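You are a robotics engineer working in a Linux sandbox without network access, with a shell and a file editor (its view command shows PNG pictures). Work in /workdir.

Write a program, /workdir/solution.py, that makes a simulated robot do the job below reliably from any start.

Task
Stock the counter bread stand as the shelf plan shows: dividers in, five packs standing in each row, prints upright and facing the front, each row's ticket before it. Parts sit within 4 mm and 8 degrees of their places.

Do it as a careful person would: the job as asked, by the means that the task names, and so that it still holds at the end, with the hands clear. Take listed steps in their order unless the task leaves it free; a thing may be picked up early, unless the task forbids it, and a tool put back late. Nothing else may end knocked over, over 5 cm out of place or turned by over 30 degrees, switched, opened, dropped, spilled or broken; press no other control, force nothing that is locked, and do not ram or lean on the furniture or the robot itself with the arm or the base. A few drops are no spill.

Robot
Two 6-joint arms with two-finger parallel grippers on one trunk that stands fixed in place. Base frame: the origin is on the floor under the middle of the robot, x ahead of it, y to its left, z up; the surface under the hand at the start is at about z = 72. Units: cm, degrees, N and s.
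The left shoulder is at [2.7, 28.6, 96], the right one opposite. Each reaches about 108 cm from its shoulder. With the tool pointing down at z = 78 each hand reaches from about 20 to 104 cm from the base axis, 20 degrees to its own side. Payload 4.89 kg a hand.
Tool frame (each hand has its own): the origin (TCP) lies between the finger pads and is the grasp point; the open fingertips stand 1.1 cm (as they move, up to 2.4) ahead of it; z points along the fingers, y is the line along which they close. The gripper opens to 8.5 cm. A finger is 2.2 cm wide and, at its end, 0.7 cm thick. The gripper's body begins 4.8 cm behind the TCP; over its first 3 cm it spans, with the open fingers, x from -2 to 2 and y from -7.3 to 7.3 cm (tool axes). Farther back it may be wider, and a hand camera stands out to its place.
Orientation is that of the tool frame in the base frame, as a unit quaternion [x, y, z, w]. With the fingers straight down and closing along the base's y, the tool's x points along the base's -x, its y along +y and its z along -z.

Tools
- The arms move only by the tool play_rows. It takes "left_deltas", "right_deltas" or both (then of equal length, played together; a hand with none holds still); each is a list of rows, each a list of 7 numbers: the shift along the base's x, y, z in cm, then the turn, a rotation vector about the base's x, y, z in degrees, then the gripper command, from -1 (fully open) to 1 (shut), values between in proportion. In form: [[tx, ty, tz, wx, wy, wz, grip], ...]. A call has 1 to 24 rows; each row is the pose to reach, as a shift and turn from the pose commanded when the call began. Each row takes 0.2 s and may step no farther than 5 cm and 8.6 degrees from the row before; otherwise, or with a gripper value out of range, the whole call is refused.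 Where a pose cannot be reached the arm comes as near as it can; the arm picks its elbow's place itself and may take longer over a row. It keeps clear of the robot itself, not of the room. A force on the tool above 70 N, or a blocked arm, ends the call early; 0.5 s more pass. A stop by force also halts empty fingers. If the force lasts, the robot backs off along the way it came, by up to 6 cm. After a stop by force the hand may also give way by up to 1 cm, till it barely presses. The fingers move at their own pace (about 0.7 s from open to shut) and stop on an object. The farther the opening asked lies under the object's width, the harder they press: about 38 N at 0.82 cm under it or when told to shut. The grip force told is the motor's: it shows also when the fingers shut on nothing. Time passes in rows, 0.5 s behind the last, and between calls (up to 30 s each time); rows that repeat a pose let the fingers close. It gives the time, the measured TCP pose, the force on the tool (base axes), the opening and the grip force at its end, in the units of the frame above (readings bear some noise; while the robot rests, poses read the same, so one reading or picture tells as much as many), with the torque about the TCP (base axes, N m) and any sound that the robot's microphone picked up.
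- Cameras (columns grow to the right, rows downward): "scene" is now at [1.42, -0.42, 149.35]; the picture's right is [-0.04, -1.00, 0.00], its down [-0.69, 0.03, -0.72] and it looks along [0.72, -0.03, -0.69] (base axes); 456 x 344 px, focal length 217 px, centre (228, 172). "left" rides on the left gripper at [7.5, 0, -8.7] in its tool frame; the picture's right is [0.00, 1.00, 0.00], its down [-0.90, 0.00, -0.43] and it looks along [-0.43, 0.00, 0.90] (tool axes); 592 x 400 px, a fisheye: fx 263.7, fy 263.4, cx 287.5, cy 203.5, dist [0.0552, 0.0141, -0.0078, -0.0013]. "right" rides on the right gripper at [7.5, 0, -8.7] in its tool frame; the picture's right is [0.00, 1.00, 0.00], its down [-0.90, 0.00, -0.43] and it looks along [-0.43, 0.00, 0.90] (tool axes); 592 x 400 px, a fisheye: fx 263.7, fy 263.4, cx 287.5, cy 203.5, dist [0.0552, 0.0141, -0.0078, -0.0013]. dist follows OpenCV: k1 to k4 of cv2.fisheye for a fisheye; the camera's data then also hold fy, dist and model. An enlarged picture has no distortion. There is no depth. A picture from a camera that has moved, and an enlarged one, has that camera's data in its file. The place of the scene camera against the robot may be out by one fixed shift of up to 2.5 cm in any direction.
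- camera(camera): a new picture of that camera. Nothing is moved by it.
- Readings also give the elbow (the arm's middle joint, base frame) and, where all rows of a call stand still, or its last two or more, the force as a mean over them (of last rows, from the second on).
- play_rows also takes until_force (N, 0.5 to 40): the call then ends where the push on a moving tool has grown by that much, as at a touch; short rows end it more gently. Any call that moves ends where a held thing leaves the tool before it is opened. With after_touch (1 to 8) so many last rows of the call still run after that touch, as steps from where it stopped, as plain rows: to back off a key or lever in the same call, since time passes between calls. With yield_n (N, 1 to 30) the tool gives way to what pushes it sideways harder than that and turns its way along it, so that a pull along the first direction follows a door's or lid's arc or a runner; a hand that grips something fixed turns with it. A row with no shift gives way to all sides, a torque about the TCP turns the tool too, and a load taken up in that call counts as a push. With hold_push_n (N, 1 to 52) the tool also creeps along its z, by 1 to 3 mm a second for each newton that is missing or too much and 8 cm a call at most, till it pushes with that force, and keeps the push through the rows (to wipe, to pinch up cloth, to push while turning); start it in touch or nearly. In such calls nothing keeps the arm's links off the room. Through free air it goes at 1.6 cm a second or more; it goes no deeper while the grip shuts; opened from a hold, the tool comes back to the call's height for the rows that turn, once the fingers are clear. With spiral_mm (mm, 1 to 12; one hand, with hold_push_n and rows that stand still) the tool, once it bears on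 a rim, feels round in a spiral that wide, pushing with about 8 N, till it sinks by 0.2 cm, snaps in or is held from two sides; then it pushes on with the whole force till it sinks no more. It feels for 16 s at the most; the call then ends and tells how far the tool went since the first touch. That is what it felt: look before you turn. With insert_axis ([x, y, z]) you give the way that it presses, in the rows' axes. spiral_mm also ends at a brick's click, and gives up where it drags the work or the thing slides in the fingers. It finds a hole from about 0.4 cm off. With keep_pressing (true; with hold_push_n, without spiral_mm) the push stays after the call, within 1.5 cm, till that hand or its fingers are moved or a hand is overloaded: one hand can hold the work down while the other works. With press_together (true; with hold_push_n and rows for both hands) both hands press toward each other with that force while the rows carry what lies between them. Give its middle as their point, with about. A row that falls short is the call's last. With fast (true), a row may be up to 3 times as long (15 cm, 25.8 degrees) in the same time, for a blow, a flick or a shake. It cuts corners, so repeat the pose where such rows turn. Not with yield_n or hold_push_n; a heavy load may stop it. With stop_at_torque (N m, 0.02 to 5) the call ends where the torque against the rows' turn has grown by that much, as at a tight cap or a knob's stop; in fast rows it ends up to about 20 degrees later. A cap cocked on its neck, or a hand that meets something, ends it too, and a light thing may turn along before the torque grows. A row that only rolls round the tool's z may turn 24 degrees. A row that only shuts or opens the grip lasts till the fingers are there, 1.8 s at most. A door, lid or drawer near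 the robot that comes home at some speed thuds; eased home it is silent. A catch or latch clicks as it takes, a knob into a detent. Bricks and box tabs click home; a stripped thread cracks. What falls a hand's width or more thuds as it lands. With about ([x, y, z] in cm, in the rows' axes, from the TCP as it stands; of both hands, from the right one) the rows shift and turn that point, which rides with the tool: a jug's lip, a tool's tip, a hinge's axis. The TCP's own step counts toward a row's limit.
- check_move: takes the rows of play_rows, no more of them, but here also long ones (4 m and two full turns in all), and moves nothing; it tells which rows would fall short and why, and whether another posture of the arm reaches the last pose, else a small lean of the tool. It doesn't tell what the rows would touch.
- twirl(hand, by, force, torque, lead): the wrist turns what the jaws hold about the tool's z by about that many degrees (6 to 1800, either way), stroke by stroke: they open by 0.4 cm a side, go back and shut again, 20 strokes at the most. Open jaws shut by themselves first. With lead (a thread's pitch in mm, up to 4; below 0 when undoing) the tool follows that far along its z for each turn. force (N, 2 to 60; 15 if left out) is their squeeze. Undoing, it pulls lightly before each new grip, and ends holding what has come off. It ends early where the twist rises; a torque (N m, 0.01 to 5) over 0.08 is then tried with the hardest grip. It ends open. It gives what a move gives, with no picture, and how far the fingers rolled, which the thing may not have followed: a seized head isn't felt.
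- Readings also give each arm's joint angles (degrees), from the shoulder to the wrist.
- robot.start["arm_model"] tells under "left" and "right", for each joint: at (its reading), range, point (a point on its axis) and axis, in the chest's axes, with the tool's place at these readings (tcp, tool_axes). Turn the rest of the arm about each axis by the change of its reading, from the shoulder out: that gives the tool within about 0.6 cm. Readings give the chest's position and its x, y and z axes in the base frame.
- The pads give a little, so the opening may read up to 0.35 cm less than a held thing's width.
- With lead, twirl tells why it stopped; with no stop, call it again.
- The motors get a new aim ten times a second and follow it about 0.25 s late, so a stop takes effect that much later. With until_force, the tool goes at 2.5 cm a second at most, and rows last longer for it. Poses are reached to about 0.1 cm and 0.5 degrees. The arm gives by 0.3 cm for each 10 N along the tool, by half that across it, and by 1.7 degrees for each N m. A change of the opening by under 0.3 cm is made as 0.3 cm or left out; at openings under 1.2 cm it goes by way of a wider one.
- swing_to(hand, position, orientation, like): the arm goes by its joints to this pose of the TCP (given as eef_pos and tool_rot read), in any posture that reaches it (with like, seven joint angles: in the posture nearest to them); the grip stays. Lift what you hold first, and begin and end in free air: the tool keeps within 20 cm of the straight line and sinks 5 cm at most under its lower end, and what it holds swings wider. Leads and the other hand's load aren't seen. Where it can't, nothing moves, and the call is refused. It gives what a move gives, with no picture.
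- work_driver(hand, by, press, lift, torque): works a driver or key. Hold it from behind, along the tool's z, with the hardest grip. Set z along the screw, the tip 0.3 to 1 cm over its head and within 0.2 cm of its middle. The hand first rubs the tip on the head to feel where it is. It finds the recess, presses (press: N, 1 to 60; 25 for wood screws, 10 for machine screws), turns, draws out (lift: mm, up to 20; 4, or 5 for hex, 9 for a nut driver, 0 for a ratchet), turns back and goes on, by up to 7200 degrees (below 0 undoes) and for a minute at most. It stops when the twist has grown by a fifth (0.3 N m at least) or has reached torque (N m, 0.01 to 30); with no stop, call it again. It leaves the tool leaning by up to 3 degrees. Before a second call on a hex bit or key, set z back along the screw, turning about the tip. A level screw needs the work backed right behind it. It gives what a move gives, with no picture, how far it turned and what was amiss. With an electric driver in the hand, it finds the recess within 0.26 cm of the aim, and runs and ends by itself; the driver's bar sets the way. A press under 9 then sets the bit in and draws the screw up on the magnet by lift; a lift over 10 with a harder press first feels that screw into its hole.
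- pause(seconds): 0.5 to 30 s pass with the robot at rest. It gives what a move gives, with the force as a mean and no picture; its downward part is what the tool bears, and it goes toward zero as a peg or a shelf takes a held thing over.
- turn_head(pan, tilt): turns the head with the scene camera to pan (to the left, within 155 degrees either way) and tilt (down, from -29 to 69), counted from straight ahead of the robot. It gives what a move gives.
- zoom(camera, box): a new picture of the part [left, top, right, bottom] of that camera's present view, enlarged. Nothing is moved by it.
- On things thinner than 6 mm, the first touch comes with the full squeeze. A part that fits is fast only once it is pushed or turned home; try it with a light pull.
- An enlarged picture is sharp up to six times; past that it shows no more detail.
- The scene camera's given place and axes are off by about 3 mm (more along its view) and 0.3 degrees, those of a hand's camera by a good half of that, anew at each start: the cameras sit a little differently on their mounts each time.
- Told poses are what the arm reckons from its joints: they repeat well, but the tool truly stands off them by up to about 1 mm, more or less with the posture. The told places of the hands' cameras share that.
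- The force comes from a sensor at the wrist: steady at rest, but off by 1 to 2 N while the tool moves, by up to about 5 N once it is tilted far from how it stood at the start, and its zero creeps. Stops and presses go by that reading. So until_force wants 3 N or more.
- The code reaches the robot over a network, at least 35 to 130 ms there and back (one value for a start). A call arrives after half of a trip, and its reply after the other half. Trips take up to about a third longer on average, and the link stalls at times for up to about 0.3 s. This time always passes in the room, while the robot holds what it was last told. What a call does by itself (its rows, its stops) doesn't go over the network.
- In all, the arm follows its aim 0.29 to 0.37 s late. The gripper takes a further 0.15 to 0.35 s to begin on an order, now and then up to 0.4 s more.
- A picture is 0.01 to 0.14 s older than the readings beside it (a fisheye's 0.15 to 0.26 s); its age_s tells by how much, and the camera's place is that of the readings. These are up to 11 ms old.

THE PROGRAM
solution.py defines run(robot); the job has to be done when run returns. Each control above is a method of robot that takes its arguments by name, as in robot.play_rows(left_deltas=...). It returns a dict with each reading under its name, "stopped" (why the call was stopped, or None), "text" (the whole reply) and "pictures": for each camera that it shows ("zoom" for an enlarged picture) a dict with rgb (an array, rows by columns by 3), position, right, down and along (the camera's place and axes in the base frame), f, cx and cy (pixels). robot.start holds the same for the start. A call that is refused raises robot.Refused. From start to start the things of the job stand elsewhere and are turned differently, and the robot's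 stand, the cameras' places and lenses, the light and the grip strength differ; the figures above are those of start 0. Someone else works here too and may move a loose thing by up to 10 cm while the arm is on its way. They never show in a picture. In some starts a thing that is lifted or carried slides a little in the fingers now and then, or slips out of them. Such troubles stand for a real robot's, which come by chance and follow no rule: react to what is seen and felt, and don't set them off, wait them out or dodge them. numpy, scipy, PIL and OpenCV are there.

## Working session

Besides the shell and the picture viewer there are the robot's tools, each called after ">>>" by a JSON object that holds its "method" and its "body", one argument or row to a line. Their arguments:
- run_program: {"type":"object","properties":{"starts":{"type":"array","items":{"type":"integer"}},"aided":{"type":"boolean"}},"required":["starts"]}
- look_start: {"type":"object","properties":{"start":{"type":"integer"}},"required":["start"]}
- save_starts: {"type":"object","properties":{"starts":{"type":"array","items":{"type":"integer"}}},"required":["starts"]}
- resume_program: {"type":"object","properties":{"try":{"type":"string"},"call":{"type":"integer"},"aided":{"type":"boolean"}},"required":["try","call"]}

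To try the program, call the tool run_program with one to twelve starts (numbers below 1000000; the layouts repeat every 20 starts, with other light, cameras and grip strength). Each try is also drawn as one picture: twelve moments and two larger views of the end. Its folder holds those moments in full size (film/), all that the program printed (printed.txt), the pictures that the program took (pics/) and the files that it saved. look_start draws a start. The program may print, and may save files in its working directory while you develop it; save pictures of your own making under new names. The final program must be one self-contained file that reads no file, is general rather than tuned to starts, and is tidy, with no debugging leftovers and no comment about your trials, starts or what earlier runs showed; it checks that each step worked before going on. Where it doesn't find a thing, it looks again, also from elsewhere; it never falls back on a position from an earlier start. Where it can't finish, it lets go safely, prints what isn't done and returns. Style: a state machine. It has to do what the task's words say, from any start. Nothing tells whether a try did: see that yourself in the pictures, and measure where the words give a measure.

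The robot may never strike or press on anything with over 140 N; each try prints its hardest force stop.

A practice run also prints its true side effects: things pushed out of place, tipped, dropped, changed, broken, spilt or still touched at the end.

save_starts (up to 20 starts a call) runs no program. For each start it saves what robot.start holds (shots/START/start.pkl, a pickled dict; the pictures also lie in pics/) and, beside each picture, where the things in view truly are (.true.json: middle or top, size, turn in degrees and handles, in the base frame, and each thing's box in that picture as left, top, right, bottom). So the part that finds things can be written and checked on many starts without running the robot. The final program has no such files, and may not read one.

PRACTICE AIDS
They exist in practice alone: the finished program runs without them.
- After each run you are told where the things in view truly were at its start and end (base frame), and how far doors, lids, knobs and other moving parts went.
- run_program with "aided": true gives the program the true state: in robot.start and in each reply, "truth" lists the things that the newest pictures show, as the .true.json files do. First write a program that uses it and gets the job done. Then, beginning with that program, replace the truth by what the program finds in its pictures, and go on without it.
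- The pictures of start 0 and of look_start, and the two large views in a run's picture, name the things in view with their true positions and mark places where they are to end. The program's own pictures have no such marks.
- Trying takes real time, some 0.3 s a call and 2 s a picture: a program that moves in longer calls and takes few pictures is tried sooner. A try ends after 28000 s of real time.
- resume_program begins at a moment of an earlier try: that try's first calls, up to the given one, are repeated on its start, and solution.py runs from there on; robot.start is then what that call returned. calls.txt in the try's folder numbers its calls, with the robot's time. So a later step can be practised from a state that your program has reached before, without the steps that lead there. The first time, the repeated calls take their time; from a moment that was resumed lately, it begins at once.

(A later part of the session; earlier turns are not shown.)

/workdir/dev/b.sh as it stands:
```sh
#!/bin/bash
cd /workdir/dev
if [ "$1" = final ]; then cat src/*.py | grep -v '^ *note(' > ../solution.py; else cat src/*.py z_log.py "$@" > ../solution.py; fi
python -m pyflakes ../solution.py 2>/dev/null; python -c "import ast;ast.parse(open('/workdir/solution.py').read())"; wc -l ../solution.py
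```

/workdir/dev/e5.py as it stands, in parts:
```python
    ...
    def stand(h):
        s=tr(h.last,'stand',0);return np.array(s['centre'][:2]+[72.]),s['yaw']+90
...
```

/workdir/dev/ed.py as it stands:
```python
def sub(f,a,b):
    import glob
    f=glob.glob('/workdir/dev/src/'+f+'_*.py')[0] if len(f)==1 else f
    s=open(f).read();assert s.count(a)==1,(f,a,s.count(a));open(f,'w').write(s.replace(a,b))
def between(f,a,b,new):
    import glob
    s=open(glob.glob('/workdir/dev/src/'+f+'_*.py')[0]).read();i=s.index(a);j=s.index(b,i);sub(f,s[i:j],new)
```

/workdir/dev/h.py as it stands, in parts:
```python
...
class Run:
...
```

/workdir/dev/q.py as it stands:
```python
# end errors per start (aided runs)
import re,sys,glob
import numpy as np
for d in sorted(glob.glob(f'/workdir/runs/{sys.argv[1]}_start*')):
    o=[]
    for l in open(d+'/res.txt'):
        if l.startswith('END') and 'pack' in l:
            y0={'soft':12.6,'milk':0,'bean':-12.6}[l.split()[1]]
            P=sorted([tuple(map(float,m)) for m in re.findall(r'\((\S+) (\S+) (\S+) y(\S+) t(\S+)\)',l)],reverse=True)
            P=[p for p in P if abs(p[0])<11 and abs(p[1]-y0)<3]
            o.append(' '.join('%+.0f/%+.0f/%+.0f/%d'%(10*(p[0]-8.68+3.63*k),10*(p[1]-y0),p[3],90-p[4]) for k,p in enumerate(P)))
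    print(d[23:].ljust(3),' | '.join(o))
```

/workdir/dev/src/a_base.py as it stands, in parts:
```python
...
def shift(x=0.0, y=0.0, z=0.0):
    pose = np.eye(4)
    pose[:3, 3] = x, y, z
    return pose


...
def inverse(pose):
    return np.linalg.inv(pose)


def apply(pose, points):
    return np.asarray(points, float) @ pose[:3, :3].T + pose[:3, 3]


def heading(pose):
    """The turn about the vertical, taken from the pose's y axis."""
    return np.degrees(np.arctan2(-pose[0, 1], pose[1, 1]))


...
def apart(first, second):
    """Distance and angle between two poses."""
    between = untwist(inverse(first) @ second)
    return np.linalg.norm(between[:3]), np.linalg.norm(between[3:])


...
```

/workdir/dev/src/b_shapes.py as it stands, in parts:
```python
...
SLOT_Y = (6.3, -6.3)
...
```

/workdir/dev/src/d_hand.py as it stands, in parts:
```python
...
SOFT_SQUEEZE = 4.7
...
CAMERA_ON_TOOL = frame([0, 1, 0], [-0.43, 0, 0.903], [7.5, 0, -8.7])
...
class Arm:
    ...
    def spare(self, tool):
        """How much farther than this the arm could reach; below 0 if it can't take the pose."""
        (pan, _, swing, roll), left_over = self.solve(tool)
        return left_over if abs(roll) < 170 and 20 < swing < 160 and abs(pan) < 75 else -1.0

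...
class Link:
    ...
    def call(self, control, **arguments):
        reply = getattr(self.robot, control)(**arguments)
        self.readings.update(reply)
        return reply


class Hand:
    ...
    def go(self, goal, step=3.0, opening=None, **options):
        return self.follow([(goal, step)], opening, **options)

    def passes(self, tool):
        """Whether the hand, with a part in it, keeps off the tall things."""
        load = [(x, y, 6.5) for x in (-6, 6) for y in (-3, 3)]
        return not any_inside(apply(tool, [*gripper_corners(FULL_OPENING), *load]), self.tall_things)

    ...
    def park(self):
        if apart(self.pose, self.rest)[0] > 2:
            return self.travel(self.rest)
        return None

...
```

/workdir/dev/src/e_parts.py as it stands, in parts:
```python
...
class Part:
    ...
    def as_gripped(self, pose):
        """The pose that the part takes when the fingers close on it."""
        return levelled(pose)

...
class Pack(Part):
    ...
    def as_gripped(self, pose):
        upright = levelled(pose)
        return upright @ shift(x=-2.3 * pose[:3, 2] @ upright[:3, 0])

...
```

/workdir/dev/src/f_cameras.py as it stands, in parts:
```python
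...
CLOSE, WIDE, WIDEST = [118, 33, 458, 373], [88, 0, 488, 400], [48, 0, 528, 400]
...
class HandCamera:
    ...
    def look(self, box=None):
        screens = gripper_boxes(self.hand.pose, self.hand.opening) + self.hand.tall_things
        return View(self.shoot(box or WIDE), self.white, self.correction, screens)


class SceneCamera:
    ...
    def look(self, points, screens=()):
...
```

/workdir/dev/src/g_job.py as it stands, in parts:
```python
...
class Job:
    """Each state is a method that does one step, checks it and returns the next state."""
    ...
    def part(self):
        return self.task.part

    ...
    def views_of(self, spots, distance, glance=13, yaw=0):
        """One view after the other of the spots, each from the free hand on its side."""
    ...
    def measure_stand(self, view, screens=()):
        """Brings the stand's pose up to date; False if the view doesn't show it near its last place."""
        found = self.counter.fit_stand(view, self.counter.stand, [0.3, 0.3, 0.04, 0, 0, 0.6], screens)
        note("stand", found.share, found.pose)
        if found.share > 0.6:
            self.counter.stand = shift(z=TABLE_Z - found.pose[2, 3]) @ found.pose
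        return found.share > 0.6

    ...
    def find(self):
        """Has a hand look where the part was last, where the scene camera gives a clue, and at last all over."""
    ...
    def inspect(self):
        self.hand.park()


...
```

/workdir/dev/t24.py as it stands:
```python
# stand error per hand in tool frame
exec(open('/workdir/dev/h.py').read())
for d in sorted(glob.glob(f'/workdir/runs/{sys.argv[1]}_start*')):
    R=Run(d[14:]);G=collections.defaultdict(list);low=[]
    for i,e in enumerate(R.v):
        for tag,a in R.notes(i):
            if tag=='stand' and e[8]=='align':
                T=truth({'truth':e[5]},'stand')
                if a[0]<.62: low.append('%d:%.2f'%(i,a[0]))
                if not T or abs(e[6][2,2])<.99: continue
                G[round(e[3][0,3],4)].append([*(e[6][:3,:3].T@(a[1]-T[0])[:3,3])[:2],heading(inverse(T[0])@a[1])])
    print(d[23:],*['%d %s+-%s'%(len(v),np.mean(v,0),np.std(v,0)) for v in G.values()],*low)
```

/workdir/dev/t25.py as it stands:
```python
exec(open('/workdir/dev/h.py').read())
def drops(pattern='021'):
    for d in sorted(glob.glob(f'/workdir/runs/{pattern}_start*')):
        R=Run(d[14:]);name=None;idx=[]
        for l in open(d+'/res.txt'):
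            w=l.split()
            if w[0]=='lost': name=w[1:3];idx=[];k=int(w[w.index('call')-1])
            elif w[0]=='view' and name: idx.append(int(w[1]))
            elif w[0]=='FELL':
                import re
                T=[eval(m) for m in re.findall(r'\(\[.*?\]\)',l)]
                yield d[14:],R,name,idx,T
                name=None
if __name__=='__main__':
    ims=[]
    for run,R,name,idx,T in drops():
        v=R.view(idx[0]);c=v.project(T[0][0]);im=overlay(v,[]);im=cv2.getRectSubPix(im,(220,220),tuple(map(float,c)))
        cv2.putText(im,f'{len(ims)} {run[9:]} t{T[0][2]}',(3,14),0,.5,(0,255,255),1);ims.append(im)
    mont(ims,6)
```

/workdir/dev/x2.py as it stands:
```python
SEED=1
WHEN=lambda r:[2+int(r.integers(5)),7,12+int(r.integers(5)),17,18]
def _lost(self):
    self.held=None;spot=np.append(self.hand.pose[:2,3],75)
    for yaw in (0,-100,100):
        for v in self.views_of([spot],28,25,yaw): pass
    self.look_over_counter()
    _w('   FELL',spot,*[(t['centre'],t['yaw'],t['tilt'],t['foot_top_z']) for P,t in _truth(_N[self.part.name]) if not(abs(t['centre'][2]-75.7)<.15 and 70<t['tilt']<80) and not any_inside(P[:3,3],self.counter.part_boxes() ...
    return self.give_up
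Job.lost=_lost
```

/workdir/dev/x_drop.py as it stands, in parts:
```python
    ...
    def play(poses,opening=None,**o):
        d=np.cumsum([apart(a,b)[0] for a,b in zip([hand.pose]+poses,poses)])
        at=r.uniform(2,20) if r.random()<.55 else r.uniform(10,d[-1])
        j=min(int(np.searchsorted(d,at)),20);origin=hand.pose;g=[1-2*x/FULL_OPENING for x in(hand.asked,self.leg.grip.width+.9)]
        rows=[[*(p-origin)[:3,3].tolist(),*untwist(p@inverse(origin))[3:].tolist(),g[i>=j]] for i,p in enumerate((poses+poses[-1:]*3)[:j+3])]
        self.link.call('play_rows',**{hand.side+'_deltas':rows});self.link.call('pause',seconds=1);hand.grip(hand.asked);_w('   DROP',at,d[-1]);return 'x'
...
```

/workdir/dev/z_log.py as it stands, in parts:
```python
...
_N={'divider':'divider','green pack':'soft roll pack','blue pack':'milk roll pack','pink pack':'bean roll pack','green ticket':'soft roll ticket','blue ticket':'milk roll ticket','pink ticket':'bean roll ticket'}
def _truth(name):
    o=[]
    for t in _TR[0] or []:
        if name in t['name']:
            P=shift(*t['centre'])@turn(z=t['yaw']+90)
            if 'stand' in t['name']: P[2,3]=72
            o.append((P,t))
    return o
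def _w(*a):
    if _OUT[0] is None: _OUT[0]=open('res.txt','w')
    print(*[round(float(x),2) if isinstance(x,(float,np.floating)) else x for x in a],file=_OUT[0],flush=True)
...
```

View /tmp/m.png

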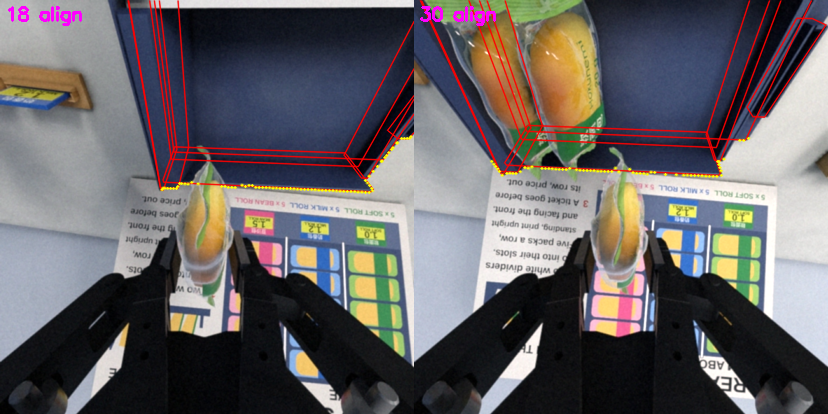

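```bash
cd /workdir/dev && cat > t26.py <<'E'
exec(open('/workdir/dev/h.py').read())
for d in sorted(sum([glob.glob(f'/workdir/runs/{a}_start*') for a in sys.argv[1:]],[])):
    R=Run(d[14:]);st=None;seq=[];out=[];ok=[];t=0
    for e in R.ev:
        if e[0]=='state':
            if st=='carry' and e[1]!='carry' and seq:
                S=seq[2:]
                if S and 3<seq[0][1]<5.5:
                    if all(3.4<s[1]<3.6 and 2.5<s[2]<7 for s in S): ok.append([S[0][2],S[-1][2],S[0][3]])
                    else: out.append(str(S[0][0])+':'+' '.join('%.2f/%.1f/%.1fs%s'%s[1:] for s in S[:7]))
                seq=[]
            st=e[1]
            if st=='grasp': seq=[]
        if e[0]=='call':
            if st in('grasp','carry') and e[2]=='play_rows' and (seq or st=='grasp'):
                side=e[4][0][:-7];seq.append((e[1],e[3][side+'_opening'],e[3][side+'_grasp_force'],e[3]['time_s']-t,'!' if e[3]['stopped'] else ''))
            if e[2]=='pause': seq=[]
            t=e[3].get('time_s',t)
    ok=np.array(ok).reshape(-1,3);print(d[14:],len(ok),ok.mean(0).round(1),ok.min(0,initial=99).round(1))
    for o in out: print('     ',o)
E
python t26.py 020 021 2>/dev/null | cut -c1-170; sed -n '204p;209p' ../runs/021_start4/calls.txt | cut -c1-300
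```

```text
020_start0 11 [4.7 4.6 1.5] [3.8 3.3 1.3]
      292:3.45/3.4/1.6s 3.45/2.6/2.0s 3.45/2.5/4.5s
      311:3.45/3.1/2.2s! 3.60/0.0/1.5s!
      330:4.00/1.6/1.9s! 3.92/0.0/1.4s 3.39/4.3/1.3s 3.39/4.0/2.0s 3.39/4.4/4.4s
      351:3.39/3.6/1.4s 3.39/3.3/1.7s 3.39/3.6/4.4s
      370:3.39/5.4/1.5s 3.39/5.3/1.8s 3.39/5.6/4.4s
      389:3.39/4.3/1.4s 3.39/4.6/1.8s 3.39/4.3/4.6s
020_start13 11 [4.4 4.5 1.5] [2.9 3.3 1.3]
      151:3.48/8.4/1.5s 3.92/0.1/1.4s 3.52/5.0/1.3s 3.52/4.8/1.9s 3.52/5.0/3.5s
      194:3.48/7.0/2.4s 3.92/0.1/1.3s 3.48/4.3/1.1s 3.48/4.7/2.0s 3.48/4.2/4.3s
      293:3.40/5.6/1.3s 3.40/5.3/1.9s 3.40/5.4/4.4s
      350:3.60/0.4/2.1s! 3.88/0.1/1.2s 3.44/4.4/1.3s 3.44/4.2/1.7s 3.44/4.5/4.3s
020_start14 14 [3.8 4.  1.6] [2.7 2.7 1.3]
      287:3.43/3.3/1.3s 3.43/3.1/1.8s 3.43/2.5/4.3s
020_start15 11 [4.2 4.1 1.5] [2.8 3.  1.3]
      276:3.20/23.0/1.3s 3.91/0.1/1.4s 3.47/1.1/1.3s 3.84/0.2/1.4s 3.43/2.1/1.2s 3.91/0.0/1.1s 3.43/1.9/1.2s
      301:3.20/21.4/1.4s 3.91/0.0/1.2s 3.47/1.2/1.4s 3.84/0.1/1.4s 3.43/2.1/1.1s 3.91/0.0/1.2s 3.43/2.7/1.3s
      326:3.43/2.5/1.3s 3.91/0.2/1.2s 3.43/2.8/1.1s 3.43/3.1/2.0s 3.43/2.9/4.4s
      366:3.40/3.5/1.6s 3.40/3.5/1.8s 3.40/3.8/4.3s
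020_start17 10 [4.8 4.7 1.8] [3.6 2.6 1.3]
      274:3.44/2.4/1.3s 3.88/0.0/1.0s 3.40/3.5/1.3s 3.40/2.7/1.9s 3.40/3.0/4.3s
      295:3.36/4.8/1.3s 3.36/5.3/1.7s 3.36/4.9/4.1s
      314:3.40/3.8/1.2s 3.40/3.5/1.7s 3.40/3.8/4.1s
      333:3.36/5.2/1.3s 3.36/4.8/1.9s 3.36/5.0/4.0s
      352:3.40/4.3/1.3s 3.40/4.4/1.8s 3.40/4.0/4.2s
020_start2 11 [3.9 3.6 1.4] [3.2 3.1 1.3]
      119:3.47/2.3/1.4s 3.84/0.1/1.4s 3.47/4.0/1.3s 3.47/3.9/1.8s 3.47/4.0/3.6s
      200:3.47/2.6/1.4s 3.47/2.4/1.7s 3.47/2.7/4.6s
      354:3.44/3.2/1.4s 3.44/2.8/1.8s 3.44/2.4/4.4s
      373:3.39/4.6/1.4s 3.39/3.2/2.0s 3.39/4.1/4.6s
020_start3 1 [4.3 4.3 1.6] [4.3 4.3 1.6]
020_start4 1 [5.9 6.  1.3] [5.9 6.  1.3]
020_start5 13 [4.7 4.6 1.4] [3.2 2.6 1.2]
      191:4.35/0.0/2.2s 3.89/0.0/1.5s 3.48/4.3/1.1s 3.48/4.7/1.7s 3.48/4.2/4.3s
      311:3.45/2.9/1.2s 3.45/2.6/1.9s 3.45/2.5/4.3s
020_start6 10 [4.1 4.2 1.4] [3.3 3.3 1.3]
      215:3.44/2.8/1.6s 3.44/2.4/1.9s 3.44/2.2/4.6s
      274:4.16/1.4/2.4s! 3.92/0.0/1.0s 3.40/3.2/1.3s 3.40/3.7/1.8s 3.40/3.7/4.5s
      314:3.40/4.1/1.3s 3.40/3.7/2.0s 3.40/3.5/4.4s
      333:3.40/4.2/1.5s 3.40/4.1/1.8s 3.40/4.5/4.6s
      352:3.40/4.5/1.5s 3.40/3.6/1.8s 3.40/4.5/4.6s
020_start7 4 [4.3 4.3 1.8] [3.  2.7 1.4]
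      151:3.48/3.5/1.4s 3.48/3.7/1.8s 3.40/0.1/2.0s!
020_start9 8 [4.9 4.8 1.4] [3.9 3.4 1.3]
      152:3.55/7.2/1.3s 3.94/0.1/1.5s 3.59/8.0/1.5s 3.94/0.0/1.5s 3.59/5.0/1.3s 3.59/4.8/1.9s 3.59/5.1/3.5s
      179:3.51/1.7/1.3s 3.86/0.0/1.1s 3.47/2.4/1.1s 3.82/0.1/1.1s 3.47/3.8/1.3s 3.47/3.3/1.7s 3.47/3.1/4.3s
      240:3.47/0.1/2.2s 3.82/0.1/1.5s 3.47/5.3/1.3s 3.47/5.3/1.9s 3.47/6.0/4.3s
      300:3.39/4.9/1.5s 3.39/4.5/1.7s 3.39/4.2/4.3s
      319:3.43/3.8/1.3s 3.39/4.4/1.7s 3.39/4.3/4.1s
      338:3.39/6.7/1.3s 3.39/6.7/1.9s 3.39/6.4/4.3s
      357:3.47/8.1/1.3s 3.94/0.1/1.1s 3.51/5.7/1.3s 3.51/6.2/1.7s 3.51/5.7/4.3s
021_start10 3 [4.3 4.1 1.3] [3.2 3.1 1.3]
      113:3.48/3.4/1.3s 3.48/2.5/1.7s 3.48/2.7/3.7s
      198:3.37/0.8/2.1s! 3.87/0.1/1.1s 3.41/2.6/1.2s 3.41/2.9/1.8s 3.41/2.3/4.4s
      220:3.41/1.8/2.0s! 3.87/0.1/0.9s 4.29/0.1/2.3s! 3.85/0.1/1.3s 3.37/4.5/1.5s 3.37/4.1/1.7s 3.37/4.6/4.3s
021_start11 2 [4.6 4.8 1.8] [3.2 3.4 1.5]
      174:3.44/2.5/1.3s 3.91/0.0/1.4s 3.29/17.7/1.3s 3.91/0.1/1.5s 3.48/0.6/1.1s 3.84/0.0/1.3s 3.44/1.1/1.3s
021_start13 4 [4.7 4.7 1.7] [3.9 4.1 1.3]
021_start16 0 [nan nan nan] [99. 99. 99.]
      125:3.46/3.8/1.5s 3.29/0.0/1.3s!
      183:3.43/1.8/1.4s 3.92/0.2/1.1s 3.39/2.6/1.2s 3.39/3.3/1.7s 3.39/3.1/4.4s
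      204:3.39/3.3/1.3s 3.39/2.7/1.8s 3.39/3.4/4.3s
      223:3.43/2.9/1.5s 3.43/2.3/1.6s 3.43/2.9/4.3s
021_start18 5 [4.3 4.3 1.4] [3.5 2.9 1.3]
021_start19 1 [5.5 5.1 1.3] [5.5 5.1 1.3]
      86:4.31/0.0/2.4s 3.88/0.1/1.1s 3.44/7.6/1.1s 3.88/0.0/1.4s 3.48/5.1/1.3s 3.48/5.5/1.7s 3.48/4.7/3.8s
021_start3 4 [4.4 4.1 1.7] [3.7 2.8 1.3]
      130:3.47/1.9/3.0s! 3.84/0.1/1.4s 3.43/8.4/1.1s 3.88/0.1/1.2s 3.47/4.5/2.4s 3.47/4.8/2.0s 3.47/4.3/5.6s
      260:3.40/5.1/1.6s 3.40/5.7/1.8s 3.40/5.4/4.8s
021_start4 4 [5.1 5.  1.5] [3.5 3.9 1.3]
      204:4.27/1.4/2.2s 3.89/0.1/0.9s 3.48/9.9/1.2s 3.89/0.1/1.3s 3.48/6.3/2.2s 4.03/1.3/1.5s!
204 442.9 s play_rows
209 450.0 s play_rows
```

```bash
cd /workdir/dev && cat > x3.py <<'E'
def _tu(self):
    self.todo=self.todo[12:];return self.choose
Job.true_up=_tu
def _grasp(self):
    hand,grip=self.hand,self.leg.grip
    tool=self.part.as_gripped(self.loose[self.part][0])@grip.pose
    hand.go(shift(z=4.5)@tool,1.5);hand.go(tool,0.5,until_force=6)
    def rd():
        return '%.2f/%.1f'%(hand.opening,hand.squeeze)
    def g(a):
        t=self.link.readings['time_s'];s=hand.grip(a);return rd()+'(%.1fs%s)'%(self.link.readings['time_s']-t,'!' if s else '')
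    def tr():
        t=sorted(_truth(_N[self.part.name]),key=lambda t:apart(t[0],hand.pose)[0])[0][1];return t
    _w('X',tr())
    for rep in range(2):
      for a in (3.42,3.38,3.35,3.33,3.31,3.29,3.26,3.22,3.18,3.1):
        o=[]
        for start in (5.3,3.88,3.88):
            hand.grip(start);o.append(g(a))
            self.link.call('pause',seconds=1.0);o.append(rd())
            hand.play([hand.pose]*2);o.append(rd()+' |')
        _w('X',a,*o)
    for a in (3.0,2.9,2.7,0):
        hand.grip(4);o=[g(a)];r=self.link.call('pause',seconds=3.0);o.append(rd());hand.grip(4);o.append(g(3.36));_w('X',a,*o)
    _w('X',tr(),r['text'][-300:])
    hand.grip(5.3);hand.go(shift(z=8)@tool,2);self.look(CLOSE)
Job.grasp=_grasp
E
./b.sh x3.py
```

```text
1438 ../solution.py
```

>>> {"method": "run_program", "body": {
  "starts": [15],
  "aided": true
}}

```text
start 15: the program ran to its end; ended at 426 s after 297 calls; force stops 0; side effects: none; picture: runs/022_start15/film.png
truly, at the start (base frame, cm): counter bread stand middle [75.9, 1.5, 76.0], turned -93.0 degrees; row divider middle [67.8, -40.7, 75.3], turned -79.0 degrees; row divider middle [68.5, -44.3, 75.3], turned -79.0 degrees; fresh soft roll pack middle [62.0, -29.9, 75.7], turned -88.0 degrees; fresh soft roll pack middle [67.1, -29.7, 75.7], turned -88.0 degrees; fresh soft roll pack middle [72.3, -29.5, 75.7], turned -88.0 degrees; fresh soft roll pack middle [77.5, -29.2, 75.7], turned -88.0 degrees; fresh soft roll pack middle [82.6, -29.0, 75.7], turned -88.0 degrees; soft roll ticket middle [94.6, -45.2, 75.0], turned -74.0 degrees; fresh milk roll pack middle [74.3, 48.6, 75.7], turned -109.0 degrees; fresh milk roll pack middle [79.2, 46.9, 75.7], turned -109.0 degrees;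 fresh milk roll pack middle [84.1, 45.2, 75.7], turned -109.0 degrees; fresh milk roll pack middle [89.0, 43.5, 75.7], turned -109.0 degrees; fresh milk roll pack middle [93.9, 41.9, 75.7], turned -110.0 degrees; milk roll ticket middle [90.3, -30.6, 75.0], turned -74.0 degrees; fresh bean roll pack middle [70.2, 36.7, 75.7], turned -109.0 degrees
truly, at the end (base frame, cm): counter bread stand middle [75.9, 1.5, 76.0], turned -93.0 degrees; row divider middle [67.8, -40.7, 75.3], turned -79.0 degrees; row divider middle [68.5, -44.3, 75.3], turned -79.0 degrees; fresh soft roll pack middle [62.0, -29.9, 75.7], turned -88.0 degrees; fresh soft roll pack middle [67.1, -29.7, 75.7], turned -88.0 degrees; fresh soft roll pack middle [72.3, -29.5, 75.7], turned -88.0 degrees; fresh soft roll pack middle [77.5, -29.2, 75.7], turned -88.0 degrees; fresh soft roll pack middle [82.6, -29.0, 75.7], turned -88.0 degrees; soft roll ticket middle [94.6, -45.2, 75.0], turned -74.0 degrees; fresh milk roll pack middle [73.8, 48.9, 75.7], turned -107.0 degrees; fresh milk roll pack middle [79.3, 46.9, 75.7], turned -110.0 degrees; fresh milk roll pack middle [84.2, 45.2, 75.7], turned -109.0 degrees; fresh milk roll pack middle [89.1, 43.5, 75.7], turned -110.0 degrees; fresh milk roll pack middle [93.9, 41.9, 75.7], turned -110.0 degrees; milk roll ticket middle [90.3, -30.6, 75.0], turned -74.0 degrees; fresh bean roll pack middle [70.3, 36.8, 75.7], turned -109.0 degrees
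Not done: blue pack, blue pack, blue pack, blue pack, blue pack, green ticket, blue ticket, pink ticket.
```

```bash
cd /workdir/dev && grep "^X" ../runs/022_start15/res.txt | cut -c1-420
```

```text
X {'name': 'fresh milk roll pack', 'centre': [74.3, 48.6, 75.7], 'size': [11.7, 6.6, 3.6], 'yaw': -109.0, 'tilt': 76, 'foot_top_z': [72.1, 79.4]}
X 3.42 3.47/0.8(1.5s) 3.47/0.6 3.47/0.8 | 3.47/0.1(1.2s) 3.47/0.6 3.47/0.6 | 3.43/1.3(1.3s) 3.43/1.0 3.43/1.6 |
X 3.38 3.47/0.9(1.3s) 3.47/0.9 3.47/0.4 | 3.43/1.6(1.2s) 3.43/1.1 3.43/1.6 | 3.47/1.2(1.3s) 3.47/1.4 3.47/1.3 |
X 3.35 3.43/1.4(1.6s) 3.43/1.7 3.43/1.5 | 3.43/2.3(1.3s) 3.43/2.4 3.43/2.4 | 3.43/1.9(1.8s!) 3.43/2.0 3.43/1.8 |
X 3.33 3.43/2.7(1.3s) 3.43/1.6 3.43/2.2 | 3.43/2.7(1.5s) 3.43/1.9 3.43/2.9 | 3.57/1.1(2.0s!) 3.43/1.8 3.43/2.0 |
X 3.31 3.43/2.4(1.3s) 3.43/2.3 3.43/2.0 | 3.43/2.8(1.4s) 3.43/2.7 3.43/2.7 | 3.40/2.5(1.3s) 3.40/2.7 3.40/2.9 |
X 3.29 3.40/2.7(1.4s) 3.40/2.8 3.40/3.3 | 3.40/2.6(1.1s) 3.40/2.0 3.40/3.3 | 3.40/3.1(1.2s) 3.40/3.0 3.40/2.8 |
X 3.26 3.40/3.0(1.3s) 3.40/2.8 3.40/2.7 | 3.40/2.6(1.4s) 3.40/2.9 3.40/2.9 | 3.40/3.0(1.3s) 3.40/2.8 3.40/2.7 |
X 3.22 3.37/4.9(1.4s) 3.37/4.0 3.37/4.9 | 3.40/3.8(1.2s) 3.40/3.8 3.40/3.8 | 3.40/3.8(1.2s) 3.40/3.3 3.40/3.0 |
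X 3.18 3.37/4.3(1.3s) 3.37/4.7 3.37/4.2 | 3.33/10.9(1.4s) 3.37/4.8 3.37/4.8 | 3.40/3.7(1.4s) 3.40/3.4 3.40/3.8 |
X 3.1 3.37/5.1(1.5s) 3.37/4.6 3.37/4.3 | 3.37/5.3(1.2s) 3.37/5.4 3.37/5.1 | 3.37/5.5(1.6s) 3.37/5.5 3.37/5.3 |
X 3.42 3.47/1.3(1.4s) 3.47/0.9 3.47/0.7 | 3.47/0.6(1.3s) 3.47/0.4 3.47/1.0 | 3.43/2.1(1.2s) 3.43/1.5 3.43/0.9 |
X 3.38 3.47/2.1(2.0s!) 3.43/1.8 3.43/1.9 | 3.67/1.3(2.1s!) 3.43/1.6 3.43/1.5 | 3.47/1.9(1.7s!) 3.47/1.5 3.47/1.8 |
X 3.35 3.43/2.4(1.3s) 3.43/2.2 3.43/2.6 | 3.43/2.7(1.4s) 3.43/1.8 3.43/2.6 | 3.43/2.5(1.9s!) 3.43/1.6 3.43/1.3 |
X 3.33 3.43/2.0(1.4s) 3.43/2.3 3.43/2.2 | 3.43/2.1(1.4s) 3.43/2.3 3.43/2.3 | 3.43/3.2(1.1s) 3.43/2.7 3.43/2.6 |
X 3.31 3.43/2.4(1.4s) 3.43/3.2 3.43/2.6 | 3.43/2.5(1.3s) 3.43/2.5 3.43/2.6 | 3.43/2.7(1.2s) 3.43/3.5 3.43/2.7 |
X 3.29 3.43/2.6(1.4s) 3.43/2.5 3.43/2.6 | 3.43/3.2(1.3s) 3.43/2.9 3.43/2.5 | 3.43/2.9(1.4s) 3.43/2.8 3.43/2.4 |
X 3.26 3.43/2.4(1.4s) 3.43/3.0 3.43/2.6 | 3.43/2.6(1.4s) 3.43/2.8 3.43/3.0 | 3.43/2.9(1.3s) 3.43/2.9 3.43/3.0 |
X 3.22 3.40/4.1(1.5s) 3.40/4.2 3.40/4.2 | 3.40/3.3(1.4s) 3.40/2.9 3.40/3.6 | 3.40/3.6(2.6s) 3.40/5.0 3.40/4.6 |
X 3.18 3.37/5.0(1.4s) 3.37/5.3 3.37/5.2 | 3.37/4.8(2.1s) 3.37/6.1 3.37/5.7 | 3.40/4.4(1.3s) 3.40/4.1 3.40/3.8 |
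X 3.1 3.37/6.6(1.3s) 3.37/7.0 3.37/6.5 | 3.37/5.3(1.2s) 3.37/6.6 3.37/6.1 | 3.37/6.0(1.4s) 3.37/6.3 3.37/6.2 |
X 3.0 3.33/8.7(1.5s) 3.33/8.4 3.43/1.4(1.3s)
X 2.9 3.33/10.6(1.3s) 3.33/10.6 3.43/2.4(1.3s)
X 2.7 3.23/16.0(2.0s) 3.23/16.3 3.43/1.7(1.3s)
X 0 3.20/29.7(1.3s) 3.20/28.7 3.67/0.0(2.2s!)
X {'name': 'fresh milk roll pack', 'centre': [73.8, 48.9, 75.7], 'size': [11.7, 6.6, 3.6], 'yaw': -107.0, 'tilt': 91, 'foot_top_z': [72.3, 79.1]} t_ft_torque: [0.06, 0.0, 0.02]
```

```bash
cd /workdir/dev && python - <<'E'
s=open('x3.py').read()
i=s.index("    for rep in range(2):");j=s.index("    hand.grip(5.3);hand.go(shift(z=8)")
s=s[:i]+'''    r=self.link.call('check_move',left_deltas=[[0,0,0,0,0,0,0]]);_w('X',list(r),r['text'][:300])
    poll=(lambda:self.link.call('check_move',left_deltas=[[0,0,0,0,0,0,0]])) if 'left_opening' in r else (lambda:self.link.call('camera',camera='scene'))
    for a in (3.36,3.36,3.36,3.36,3.36,3.36,3.2,3.2,3.2):
        hand.grip(4.6);t=self.link.readings['time_s'];hand.play([shift(z=0.1)@tool],a);o=[]
        for k in range(16): o.append('%.1f:'%(self.link.readings['time_s']-t)+rd());poll()
        _w('X',a,*o);hand.go(tool)
'''+s[j:]
open('x4.py','w').write(s)
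E
./b.sh x4.py
```

```text
1433 ../solution.py
```

>>> {"method": "run_program", "body": {
  "starts": [15],
  "aided": true
}}

```text
start 15: the program ran to its end; ended at 105 s after 209 calls; force stops 0; side effects: none; picture: runs/023_start15/film.png
truly, at the start (base frame, cm): counter bread stand middle [75.9, 1.5, 76.0], turned -93.0 degrees; row divider middle [67.8, -40.7, 75.3], turned -79.0 degrees; row divider middle [68.5, -44.3, 75.3], turned -79.0 degrees; fresh soft roll pack middle [62.0, -29.9, 75.7], turned -88.0 degrees; fresh soft roll pack middle [67.1, -29.7, 75.7], turned -88.0 degrees; fresh soft roll pack middle [72.3, -29.5, 75.7], turned -88.0 degrees; fresh soft roll pack middle [77.5, -29.2, 75.7], turned -88.0 degrees; fresh soft roll pack middle [82.6, -29.0, 75.7], turned -88.0 degrees; soft roll ticket middle [94.6, -45.2, 75.0], turned -74.0 degrees; fresh milk roll pack middle [74.3, 48.6, 75.7], turned -109.0 degrees; fresh milk roll pack middle [79.2, 46.9, 75.7], turned -109.0 degrees; fresh milk roll pack middle [84.1, 45.2, 75.7], turned -109.0 degrees; fresh milk roll pack middle [89.0, 43.5, 75.7], turned -109.0 degrees; fresh milk roll pack middle [93.9, 41.9, 75.7], turned -110.0 degrees; milk roll ticket middle [90.3, -30.6, 75.0], turned -74.0 degrees; fresh bean roll pack middle [70.2, 36.7, 75.7], turned -109.0 degrees
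truly, at the end (base frame, cm): counter bread stand middle [75.9, 1.5, 76.0], turned -93.0 degrees; row divider middle [67.8, -40.7, 75.3], turned -79.0 degrees; row divider middle [68.5, -44.3, 75.3], turned -79.0 degrees; fresh soft roll pack middle [62.0, -29.9, 75.7], turned -88.0 degrees; fresh soft roll pack middle [67.1, -29.7, 75.7], turned -88.0 degrees; fresh soft roll pack middle [72.3, -29.5, 75.7], turned -88.0 degrees; fresh soft roll pack middle [77.5, -29.2, 75.7], turned -88.0 degrees; fresh soft roll pack middle [82.6, -29.0, 75.7], turned -88.0 degrees; soft roll ticket middle [94.6, -45.2, 75.0], turned -74.0 degrees; fresh milk roll pack middle [73.8, 48.8, 75.7], turned -108.0 degrees; fresh milk roll pack middle [79.2, 46.9, 75.7], turned -109.0 degrees; fresh milk roll pack middle [84.1, 45.2, 75.7], turned -109.0 degrees; fresh milk roll pack middle [89.0, 43.6, 75.7], turned -109.0 degrees; fresh milk roll pack middle [93.9, 41.9, 75.7], turned -110.0 degrees; milk roll ticket middle [90.3, -30.6, 75.0], turned -74.0 degrees; fresh bean roll pack middle [70.2, 36.7, 75.7], turned -109.0 degrees
Not done: blue pack, blue pack, blue pack, blue pack, blue pack, green ticket, blue ticket, pink ticket.
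```

```bash
cd /workdir/dev && grep "^X" ../runs/023_start15/res.txt | tail -n +2 | cut -c1-420
```

```text
X ['stopped', 'text', 'every row is in reach', 'truth', 'pictures'] every row is in reach
X 3.36 1.7:3.43/2.3 1.7:3.43/2.3 1.7:3.43/2.3 1.7:3.43/2.3 1.7:3.43/2.3 1.7:3.43/2.3 1.7:3.43/2.3 1.7:3.43/2.3 1.7:3.43/2.3 1.7:3.43/2.3 1.7:3.43/2.3 1.7:3.43/2.3 1.7:3.43/2.3 1.7:3.43/2.3 1.7:3.43/2.3 1.7:3.43/2.3
X 3.36 1.6:3.67/0.1 1.6:3.67/0.1 1.6:3.67/0.1 1.6:3.67/0.1 1.6:3.67/0.1 1.6:3.67/0.1 1.6:3.67/0.1 1.6:3.67/0.1 1.6:3.67/0.1 1.6:3.67/0.1 1.6:3.67/0.1 1.6:3.67/0.1 1.6:3.67/0.1 1.6:3.67/0.1 1.6:3.67/0.1 1.6:3.67/0.1
X 3.36 1.7:3.43/2.3 1.7:3.43/2.3 1.7:3.43/2.3 1.7:3.43/2.3 1.7:3.43/2.3 1.7:3.43/2.3 1.7:3.43/2.3 1.7:3.43/2.3 1.7:3.43/2.3 1.7:3.43/2.3 1.7:3.43/2.3 1.7:3.43/2.3 1.7:3.43/2.3 1.7:3.43/2.3 1.7:3.43/2.3 1.7:3.43/2.3
X 3.36 1.6:3.64/0.0 1.6:3.64/0.0 1.6:3.64/0.0 1.6:3.64/0.0 1.6:3.64/0.0 1.6:3.64/0.0 1.6:3.64/0.0 1.6:3.64/0.0 1.6:3.64/0.0 1.6:3.64/0.0 1.6:3.64/0.0 1.6:3.64/0.0 1.6:3.64/0.0 1.6:3.64/0.0 1.6:3.64/0.0 1.6:3.64/0.0
X 3.36 1.6:3.43/2.5 1.6:3.43/2.5 1.6:3.43/2.5 1.6:3.43/2.5 1.6:3.43/2.5 1.6:3.43/2.5 1.6:3.43/2.5 1.6:3.43/2.5 1.6:3.43/2.5 1.6:3.43/2.5 1.6:3.43/2.5 1.6:3.43/2.5 1.6:3.43/2.5 1.6:3.43/2.5 1.6:3.43/2.5 1.6:3.43/2.5
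X 3.36 1.9:3.64/0.3 1.9:3.64/0.3 1.9:3.64/0.3 1.9:3.64/0.3 1.9:3.64/0.3 1.9:3.64/0.3 1.9:3.64/0.3 1.9:3.64/0.3 1.9:3.64/0.3 1.9:3.64/0.3 1.9:3.64/0.3 1.9:3.64/0.3 1.9:3.64/0.3 1.9:3.64/0.3 1.9:3.64/0.3 1.9:3.64/0.3
X 3.2 1.7:3.40/3.3 1.7:3.40/3.3 1.7:3.40/3.3 1.7:3.40/3.3 1.7:3.40/3.3 1.7:3.40/3.3 1.7:3.40/3.3 1.7:3.40/3.3 1.7:3.40/3.3 1.7:3.40/3.3 1.7:3.40/3.3 1.7:3.40/3.3 1.7:3.40/3.3 1.7:3.40/3.3 1.7:3.40/3.3 1.7:3.40/3.3
X 3.2 1.7:3.37/4.6 1.7:3.37/4.6 1.7:3.37/4.6 1.7:3.37/4.6 1.7:3.37/4.6 1.7:3.37/4.6 1.7:3.37/4.6 1.7:3.37/4.6 1.7:3.37/4.6 1.7:3.37/4.6 1.7:3.37/4.6 1.7:3.37/4.6 1.7:3.37/4.6 1.7:3.37/4.6 1.7:3.37/4.6 1.7:3.37/4.6
X 3.2 1.6:3.40/3.6 1.6:3.40/3.6 1.6:3.40/3.6 1.6:3.40/3.6 1.6:3.40/3.6 1.6:3.40/3.6 1.6:3.40/3.6 1.6:3.40/3.6 1.6:3.40/3.6 1.6:3.40/3.6 1.6:3.40/3.6 1.6:3.40/3.6 1.6:3.40/3.6 1.6:3.40/3.6 1.6:3.40/3.6 1.6:3.40/3.6
```

```bash
cd /workdir/dev && python - <<'E'
s=open('x3.py').read()
i=s.index("    for rep in range(2):");j=s.index("    hand.grip(5.3);hand.go(shift(z=8)")
s=s[:i]+'''    r=self.link.call('camera',camera='scene');_w('X',list(r))
    for a in (3.36,3.36,3.36,3.36,3.36,3.36):
        hand.grip(4.6);t=self.link.readings['time_s'];r=self.link.call('play_rows',left_deltas=[[0,0,.3,0,0,0,1-2*a/8.5]]);o=[]
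        for k in range(4): o.append('%.1f:'%(self.link.readings['time_s']-t)+rd());self.link.call('pause',seconds=.5)
        _w('X',a,*o,r['text'][:r['text'].find('time_s')][:150]);hand.go(tool)
    for a in (3.32,3.27,3.22,3.17,3.12,3.05):
        o=[]
        for k in range(24):
            hand.grip(5.3 if k%2 else 3.88);o.append(g(a))
        _w('X',a,'F %.1f'%np.median([float(x.split('/')[1].split('(')[0]) for x in o]),*[x for x in o if '!' in x or float(x.split('(')[1][:3])>1.75 or not 3.3<float(x[:4])<3.5 or float(x.split('/')[1].split('(')[0])>9])
'''+s[j:]
open('x4.py','w').write(s)
E
./b.sh x4.py
```

```text
1437 ../solution.py
```

>>> {"method": "run_program", "body": {
  "starts": [15],
  "aided": true
}}

```text
start 15: the program ran to its end; ended at 515 s after 368 calls; force stops 0; side effects: none; picture: runs/024_start15/film.png
truly, at the start (base frame, cm): counter bread stand middle [75.9, 1.5, 76.0], turned -93.0 degrees; row divider middle [67.8, -40.7, 75.3], turned -79.0 degrees; row divider middle [68.5, -44.3, 75.3], turned -79.0 degrees; fresh soft roll pack middle [62.0, -29.9, 75.7], turned -88.0 degrees; fresh soft roll pack middle [67.1, -29.7, 75.7], turned -88.0 degrees; fresh soft roll pack middle [72.3, -29.5, 75.7], turned -88.0 degrees; fresh soft roll pack middle [77.5, -29.2, 75.7], turned -88.0 degrees; fresh soft roll pack middle [82.6, -29.0, 75.7], turned -88.0 degrees; soft roll ticket middle [94.6, -45.2, 75.0], turned -74.0 degrees; fresh milk roll pack middle [74.3, 48.6, 75.7], turned -109.0 degrees; fresh milk roll pack middle [79.2, 46.9, 75.7], turned -109.0 degrees; fresh milk roll pack middle [84.1, 45.2, 75.7], turned -109.0 degrees; fresh milk roll pack middle [89.0, 43.5, 75.7], turned -109.0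 degrees; fresh milk roll pack middle [93.9, 41.9, 75.7], turned -110.0 degrees; milk roll ticket middle [90.3, -30.6, 75.0], turned -74.0 degrees; fresh bean roll pack middle [70.2, 36.7, 75.7], turned -109.0 degrees
truly, at the end (base frame, cm): counter bread stand middle [75.9, 1.5, 76.0], turned -93.0 degrees; row divider middle [67.8, -40.7, 75.3], turned -79.0 degrees; row divider middle [68.5, -44.3, 75.3], turned -79.0 degrees; fresh soft roll pack middle [62.0, -29.9, 75.7], turned -88.0 degrees; fresh soft roll pack middle [67.1, -29.7, 75.7], turned -88.0 degrees; fresh soft roll pack middle [72.3, -29.5, 75.7], turned -88.0 degrees; fresh soft roll pack middle [77.5, -29.2, 75.7], turned -88.0 degrees; fresh soft roll pack middle [82.6, -29.0, 75.7], turned -88.0 degrees; soft roll ticket middle [94.6, -45.2, 75.0], turned -74.0 degrees; fresh milk roll pack middle [74.0, 49.1, 75.7], turned -111.0 degrees; fresh milk roll pack middle [79.2, 47.0, 75.7], turned -110.0 degrees; fresh milk roll pack middle [84.1, 45.4, 75.7], turned -110.0 degrees; fresh milk roll pack middle [89.1, 43.7, 75.7], turned -110.0 degrees; fresh milk roll pack middle [93.9, 42.0, 75.7], turned -110.0 degrees; milk roll ticket middle [90.3, -30.6, 75.0], turned -74.0 degrees; fresh bean roll pack middle [70.2, 36.9, 75.7], turned -110.0 degrees
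Not done: blue pack, blue pack, blue pack, blue pack, blue pack, green ticket, blue ticket, pink ticket.
```

```bash
cd /workdir/dev && grep -A1 "^X" ../runs/024_start15/res.txt | tail -n +2 | cut -c1-320
```

```text
X ['stopped', 'text', 'taken', 'truth', 'pictures']
X 3.36 1.7:3.43/1.9 2.7:3.43/1.7 3.8:3.43/1.9 4.9:3.43/2.1 
X 3.36 1.6:3.77/0.7 2.7:3.43/1.6 3.7:3.43/1.6 4.8:3.43/1.9 
X 3.36 1.6:3.43/1.9 2.7:3.43/1.8 3.8:3.43/1.8 4.8:3.43/2.4 
X 3.36 1.7:3.67/0.3 2.7:3.43/1.5 3.8:3.43/1.6 4.9:3.43/1.5 
X 3.36 1.7:3.43/2.1 2.8:3.43/1.8 3.8:3.43/2.3 4.9:3.43/2.1 
X 3.36 1.7:3.67/0.2 2.8:3.43/2.6 3.8:3.43/1.7 4.9:3.43/1.6 
   STOP call 83 stopped in row 1 (left hand): the held thing left the tool;  ([73.72, 48.61, 77.73], [-0.1, 0.3, 0.2]) TRUE [-4.69 47.11  3.7 ] y-14 t92 h[72.3, 79.1]
--
X 3.32 F 2.5 3.47/2.3(2.3s!) 3.43/2.4(1.8s) 3.20/22.5(1.3s) 3.43/2.2(2.0s!) 3.43/2.6(1.8s)
X 3.27 F 2.8
   STOP call 191 stopped in row 1 (left hand): the held thing left the tool;  ([73.74, 48.63, 77.74], [0.2, -0.5, -0.5]) TRUE [-4.59 47.22  3.7 ] y-16 t92 h[72.3, 79.1]
X 3.22 F 4.0 3.40/4.2(2.5s) 3.40/4.0(2.8s) 4.05/1.9(2.7s!) 3.40/4.3(2.3s) 3.40/4.8(2.3s) 3.40/3.5(2.3s) 3.23/25.6(2.6s)
X 3.17 F 5.0 3.37/6.6(2.0s)
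X 3.12 F 5.7
X 3.05 F 7.5 3.37/7.6(2.2s) 3.33/9.2(1.5s) 3.37/7.2(2.0s) 3.37/7.2(2.3s) 3.37/7.2(2.1s) 3.37/7.2(2.3s) 3.37/7.3(2.1s) 3.37/6.9(2.1s)
   view 7
```

```bash
cd /workdir/dev && cat > /tmp/e.py <<'E'
from ed import sub, between
sub('d','SOFT_SQUEEZE = 4.7','SOFT_SQUEEZE = 5.3')
between('d','        for _ in range(3 if grip.ask else 0):','    def park(','''        for _ in range(5 if grip.ask else 0):
            stopped = self.grip(grip.ask + self.trim)
            if not stopped and self.opening < grip.width + 0.15 and self.squeeze < 12:
                self.trim = float(np.clip(self.trim + (self.squeeze - SOFT_SQUEEZE) / 45, -0.2, 0.1))
                if abs(self.squeeze - SOFT_SQUEEZE) < 1.6:
                    return
            self.grip(grip.width + 0.4)
        self.grip(grip.ask and grip.ask + self.trim)

''')
sub('g','self.views_of(spots, 25, self.part.glance)','self.views_of(spots, 27, self.part.glance)')
between('g','        eye = (inverse(stand) @ over @ CAMERA_ON_TOOL)[1, 3]','    def height_over','''        camera = inverse(stand) @ over @ CAMERA_ON_TOOL
        for y in [0] if isinstance(self.part, Divider) else sorted(SLOT_Y, key=lambda y: abs(y - camera[1, 3])):
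            pose = shift(*((y - camera[1, 3]) * stand[:3, 1])) @ over
            if abs(y + 25 * camera[1, 2]) < 18 and self.hand.arm.spare(pose) > 0.5 and self.hand.passes(pose):
                return pose
        return over

''')
sub('g','''    def inspect(self):
        self.hand.park()
''','''    def inspect(self):
        for view in self.views_of([apply(self.counter.stand, (-3, y, 5)) for y in SLOT_Y], 27, 25, heading(self.counter.stand)):
            self.measure_stand(view)
        self.hand.park()
''')
E
PYTHONPATH=. python /tmp/e.py; ./b.sh
```

```text
1414 ../solution.py
```

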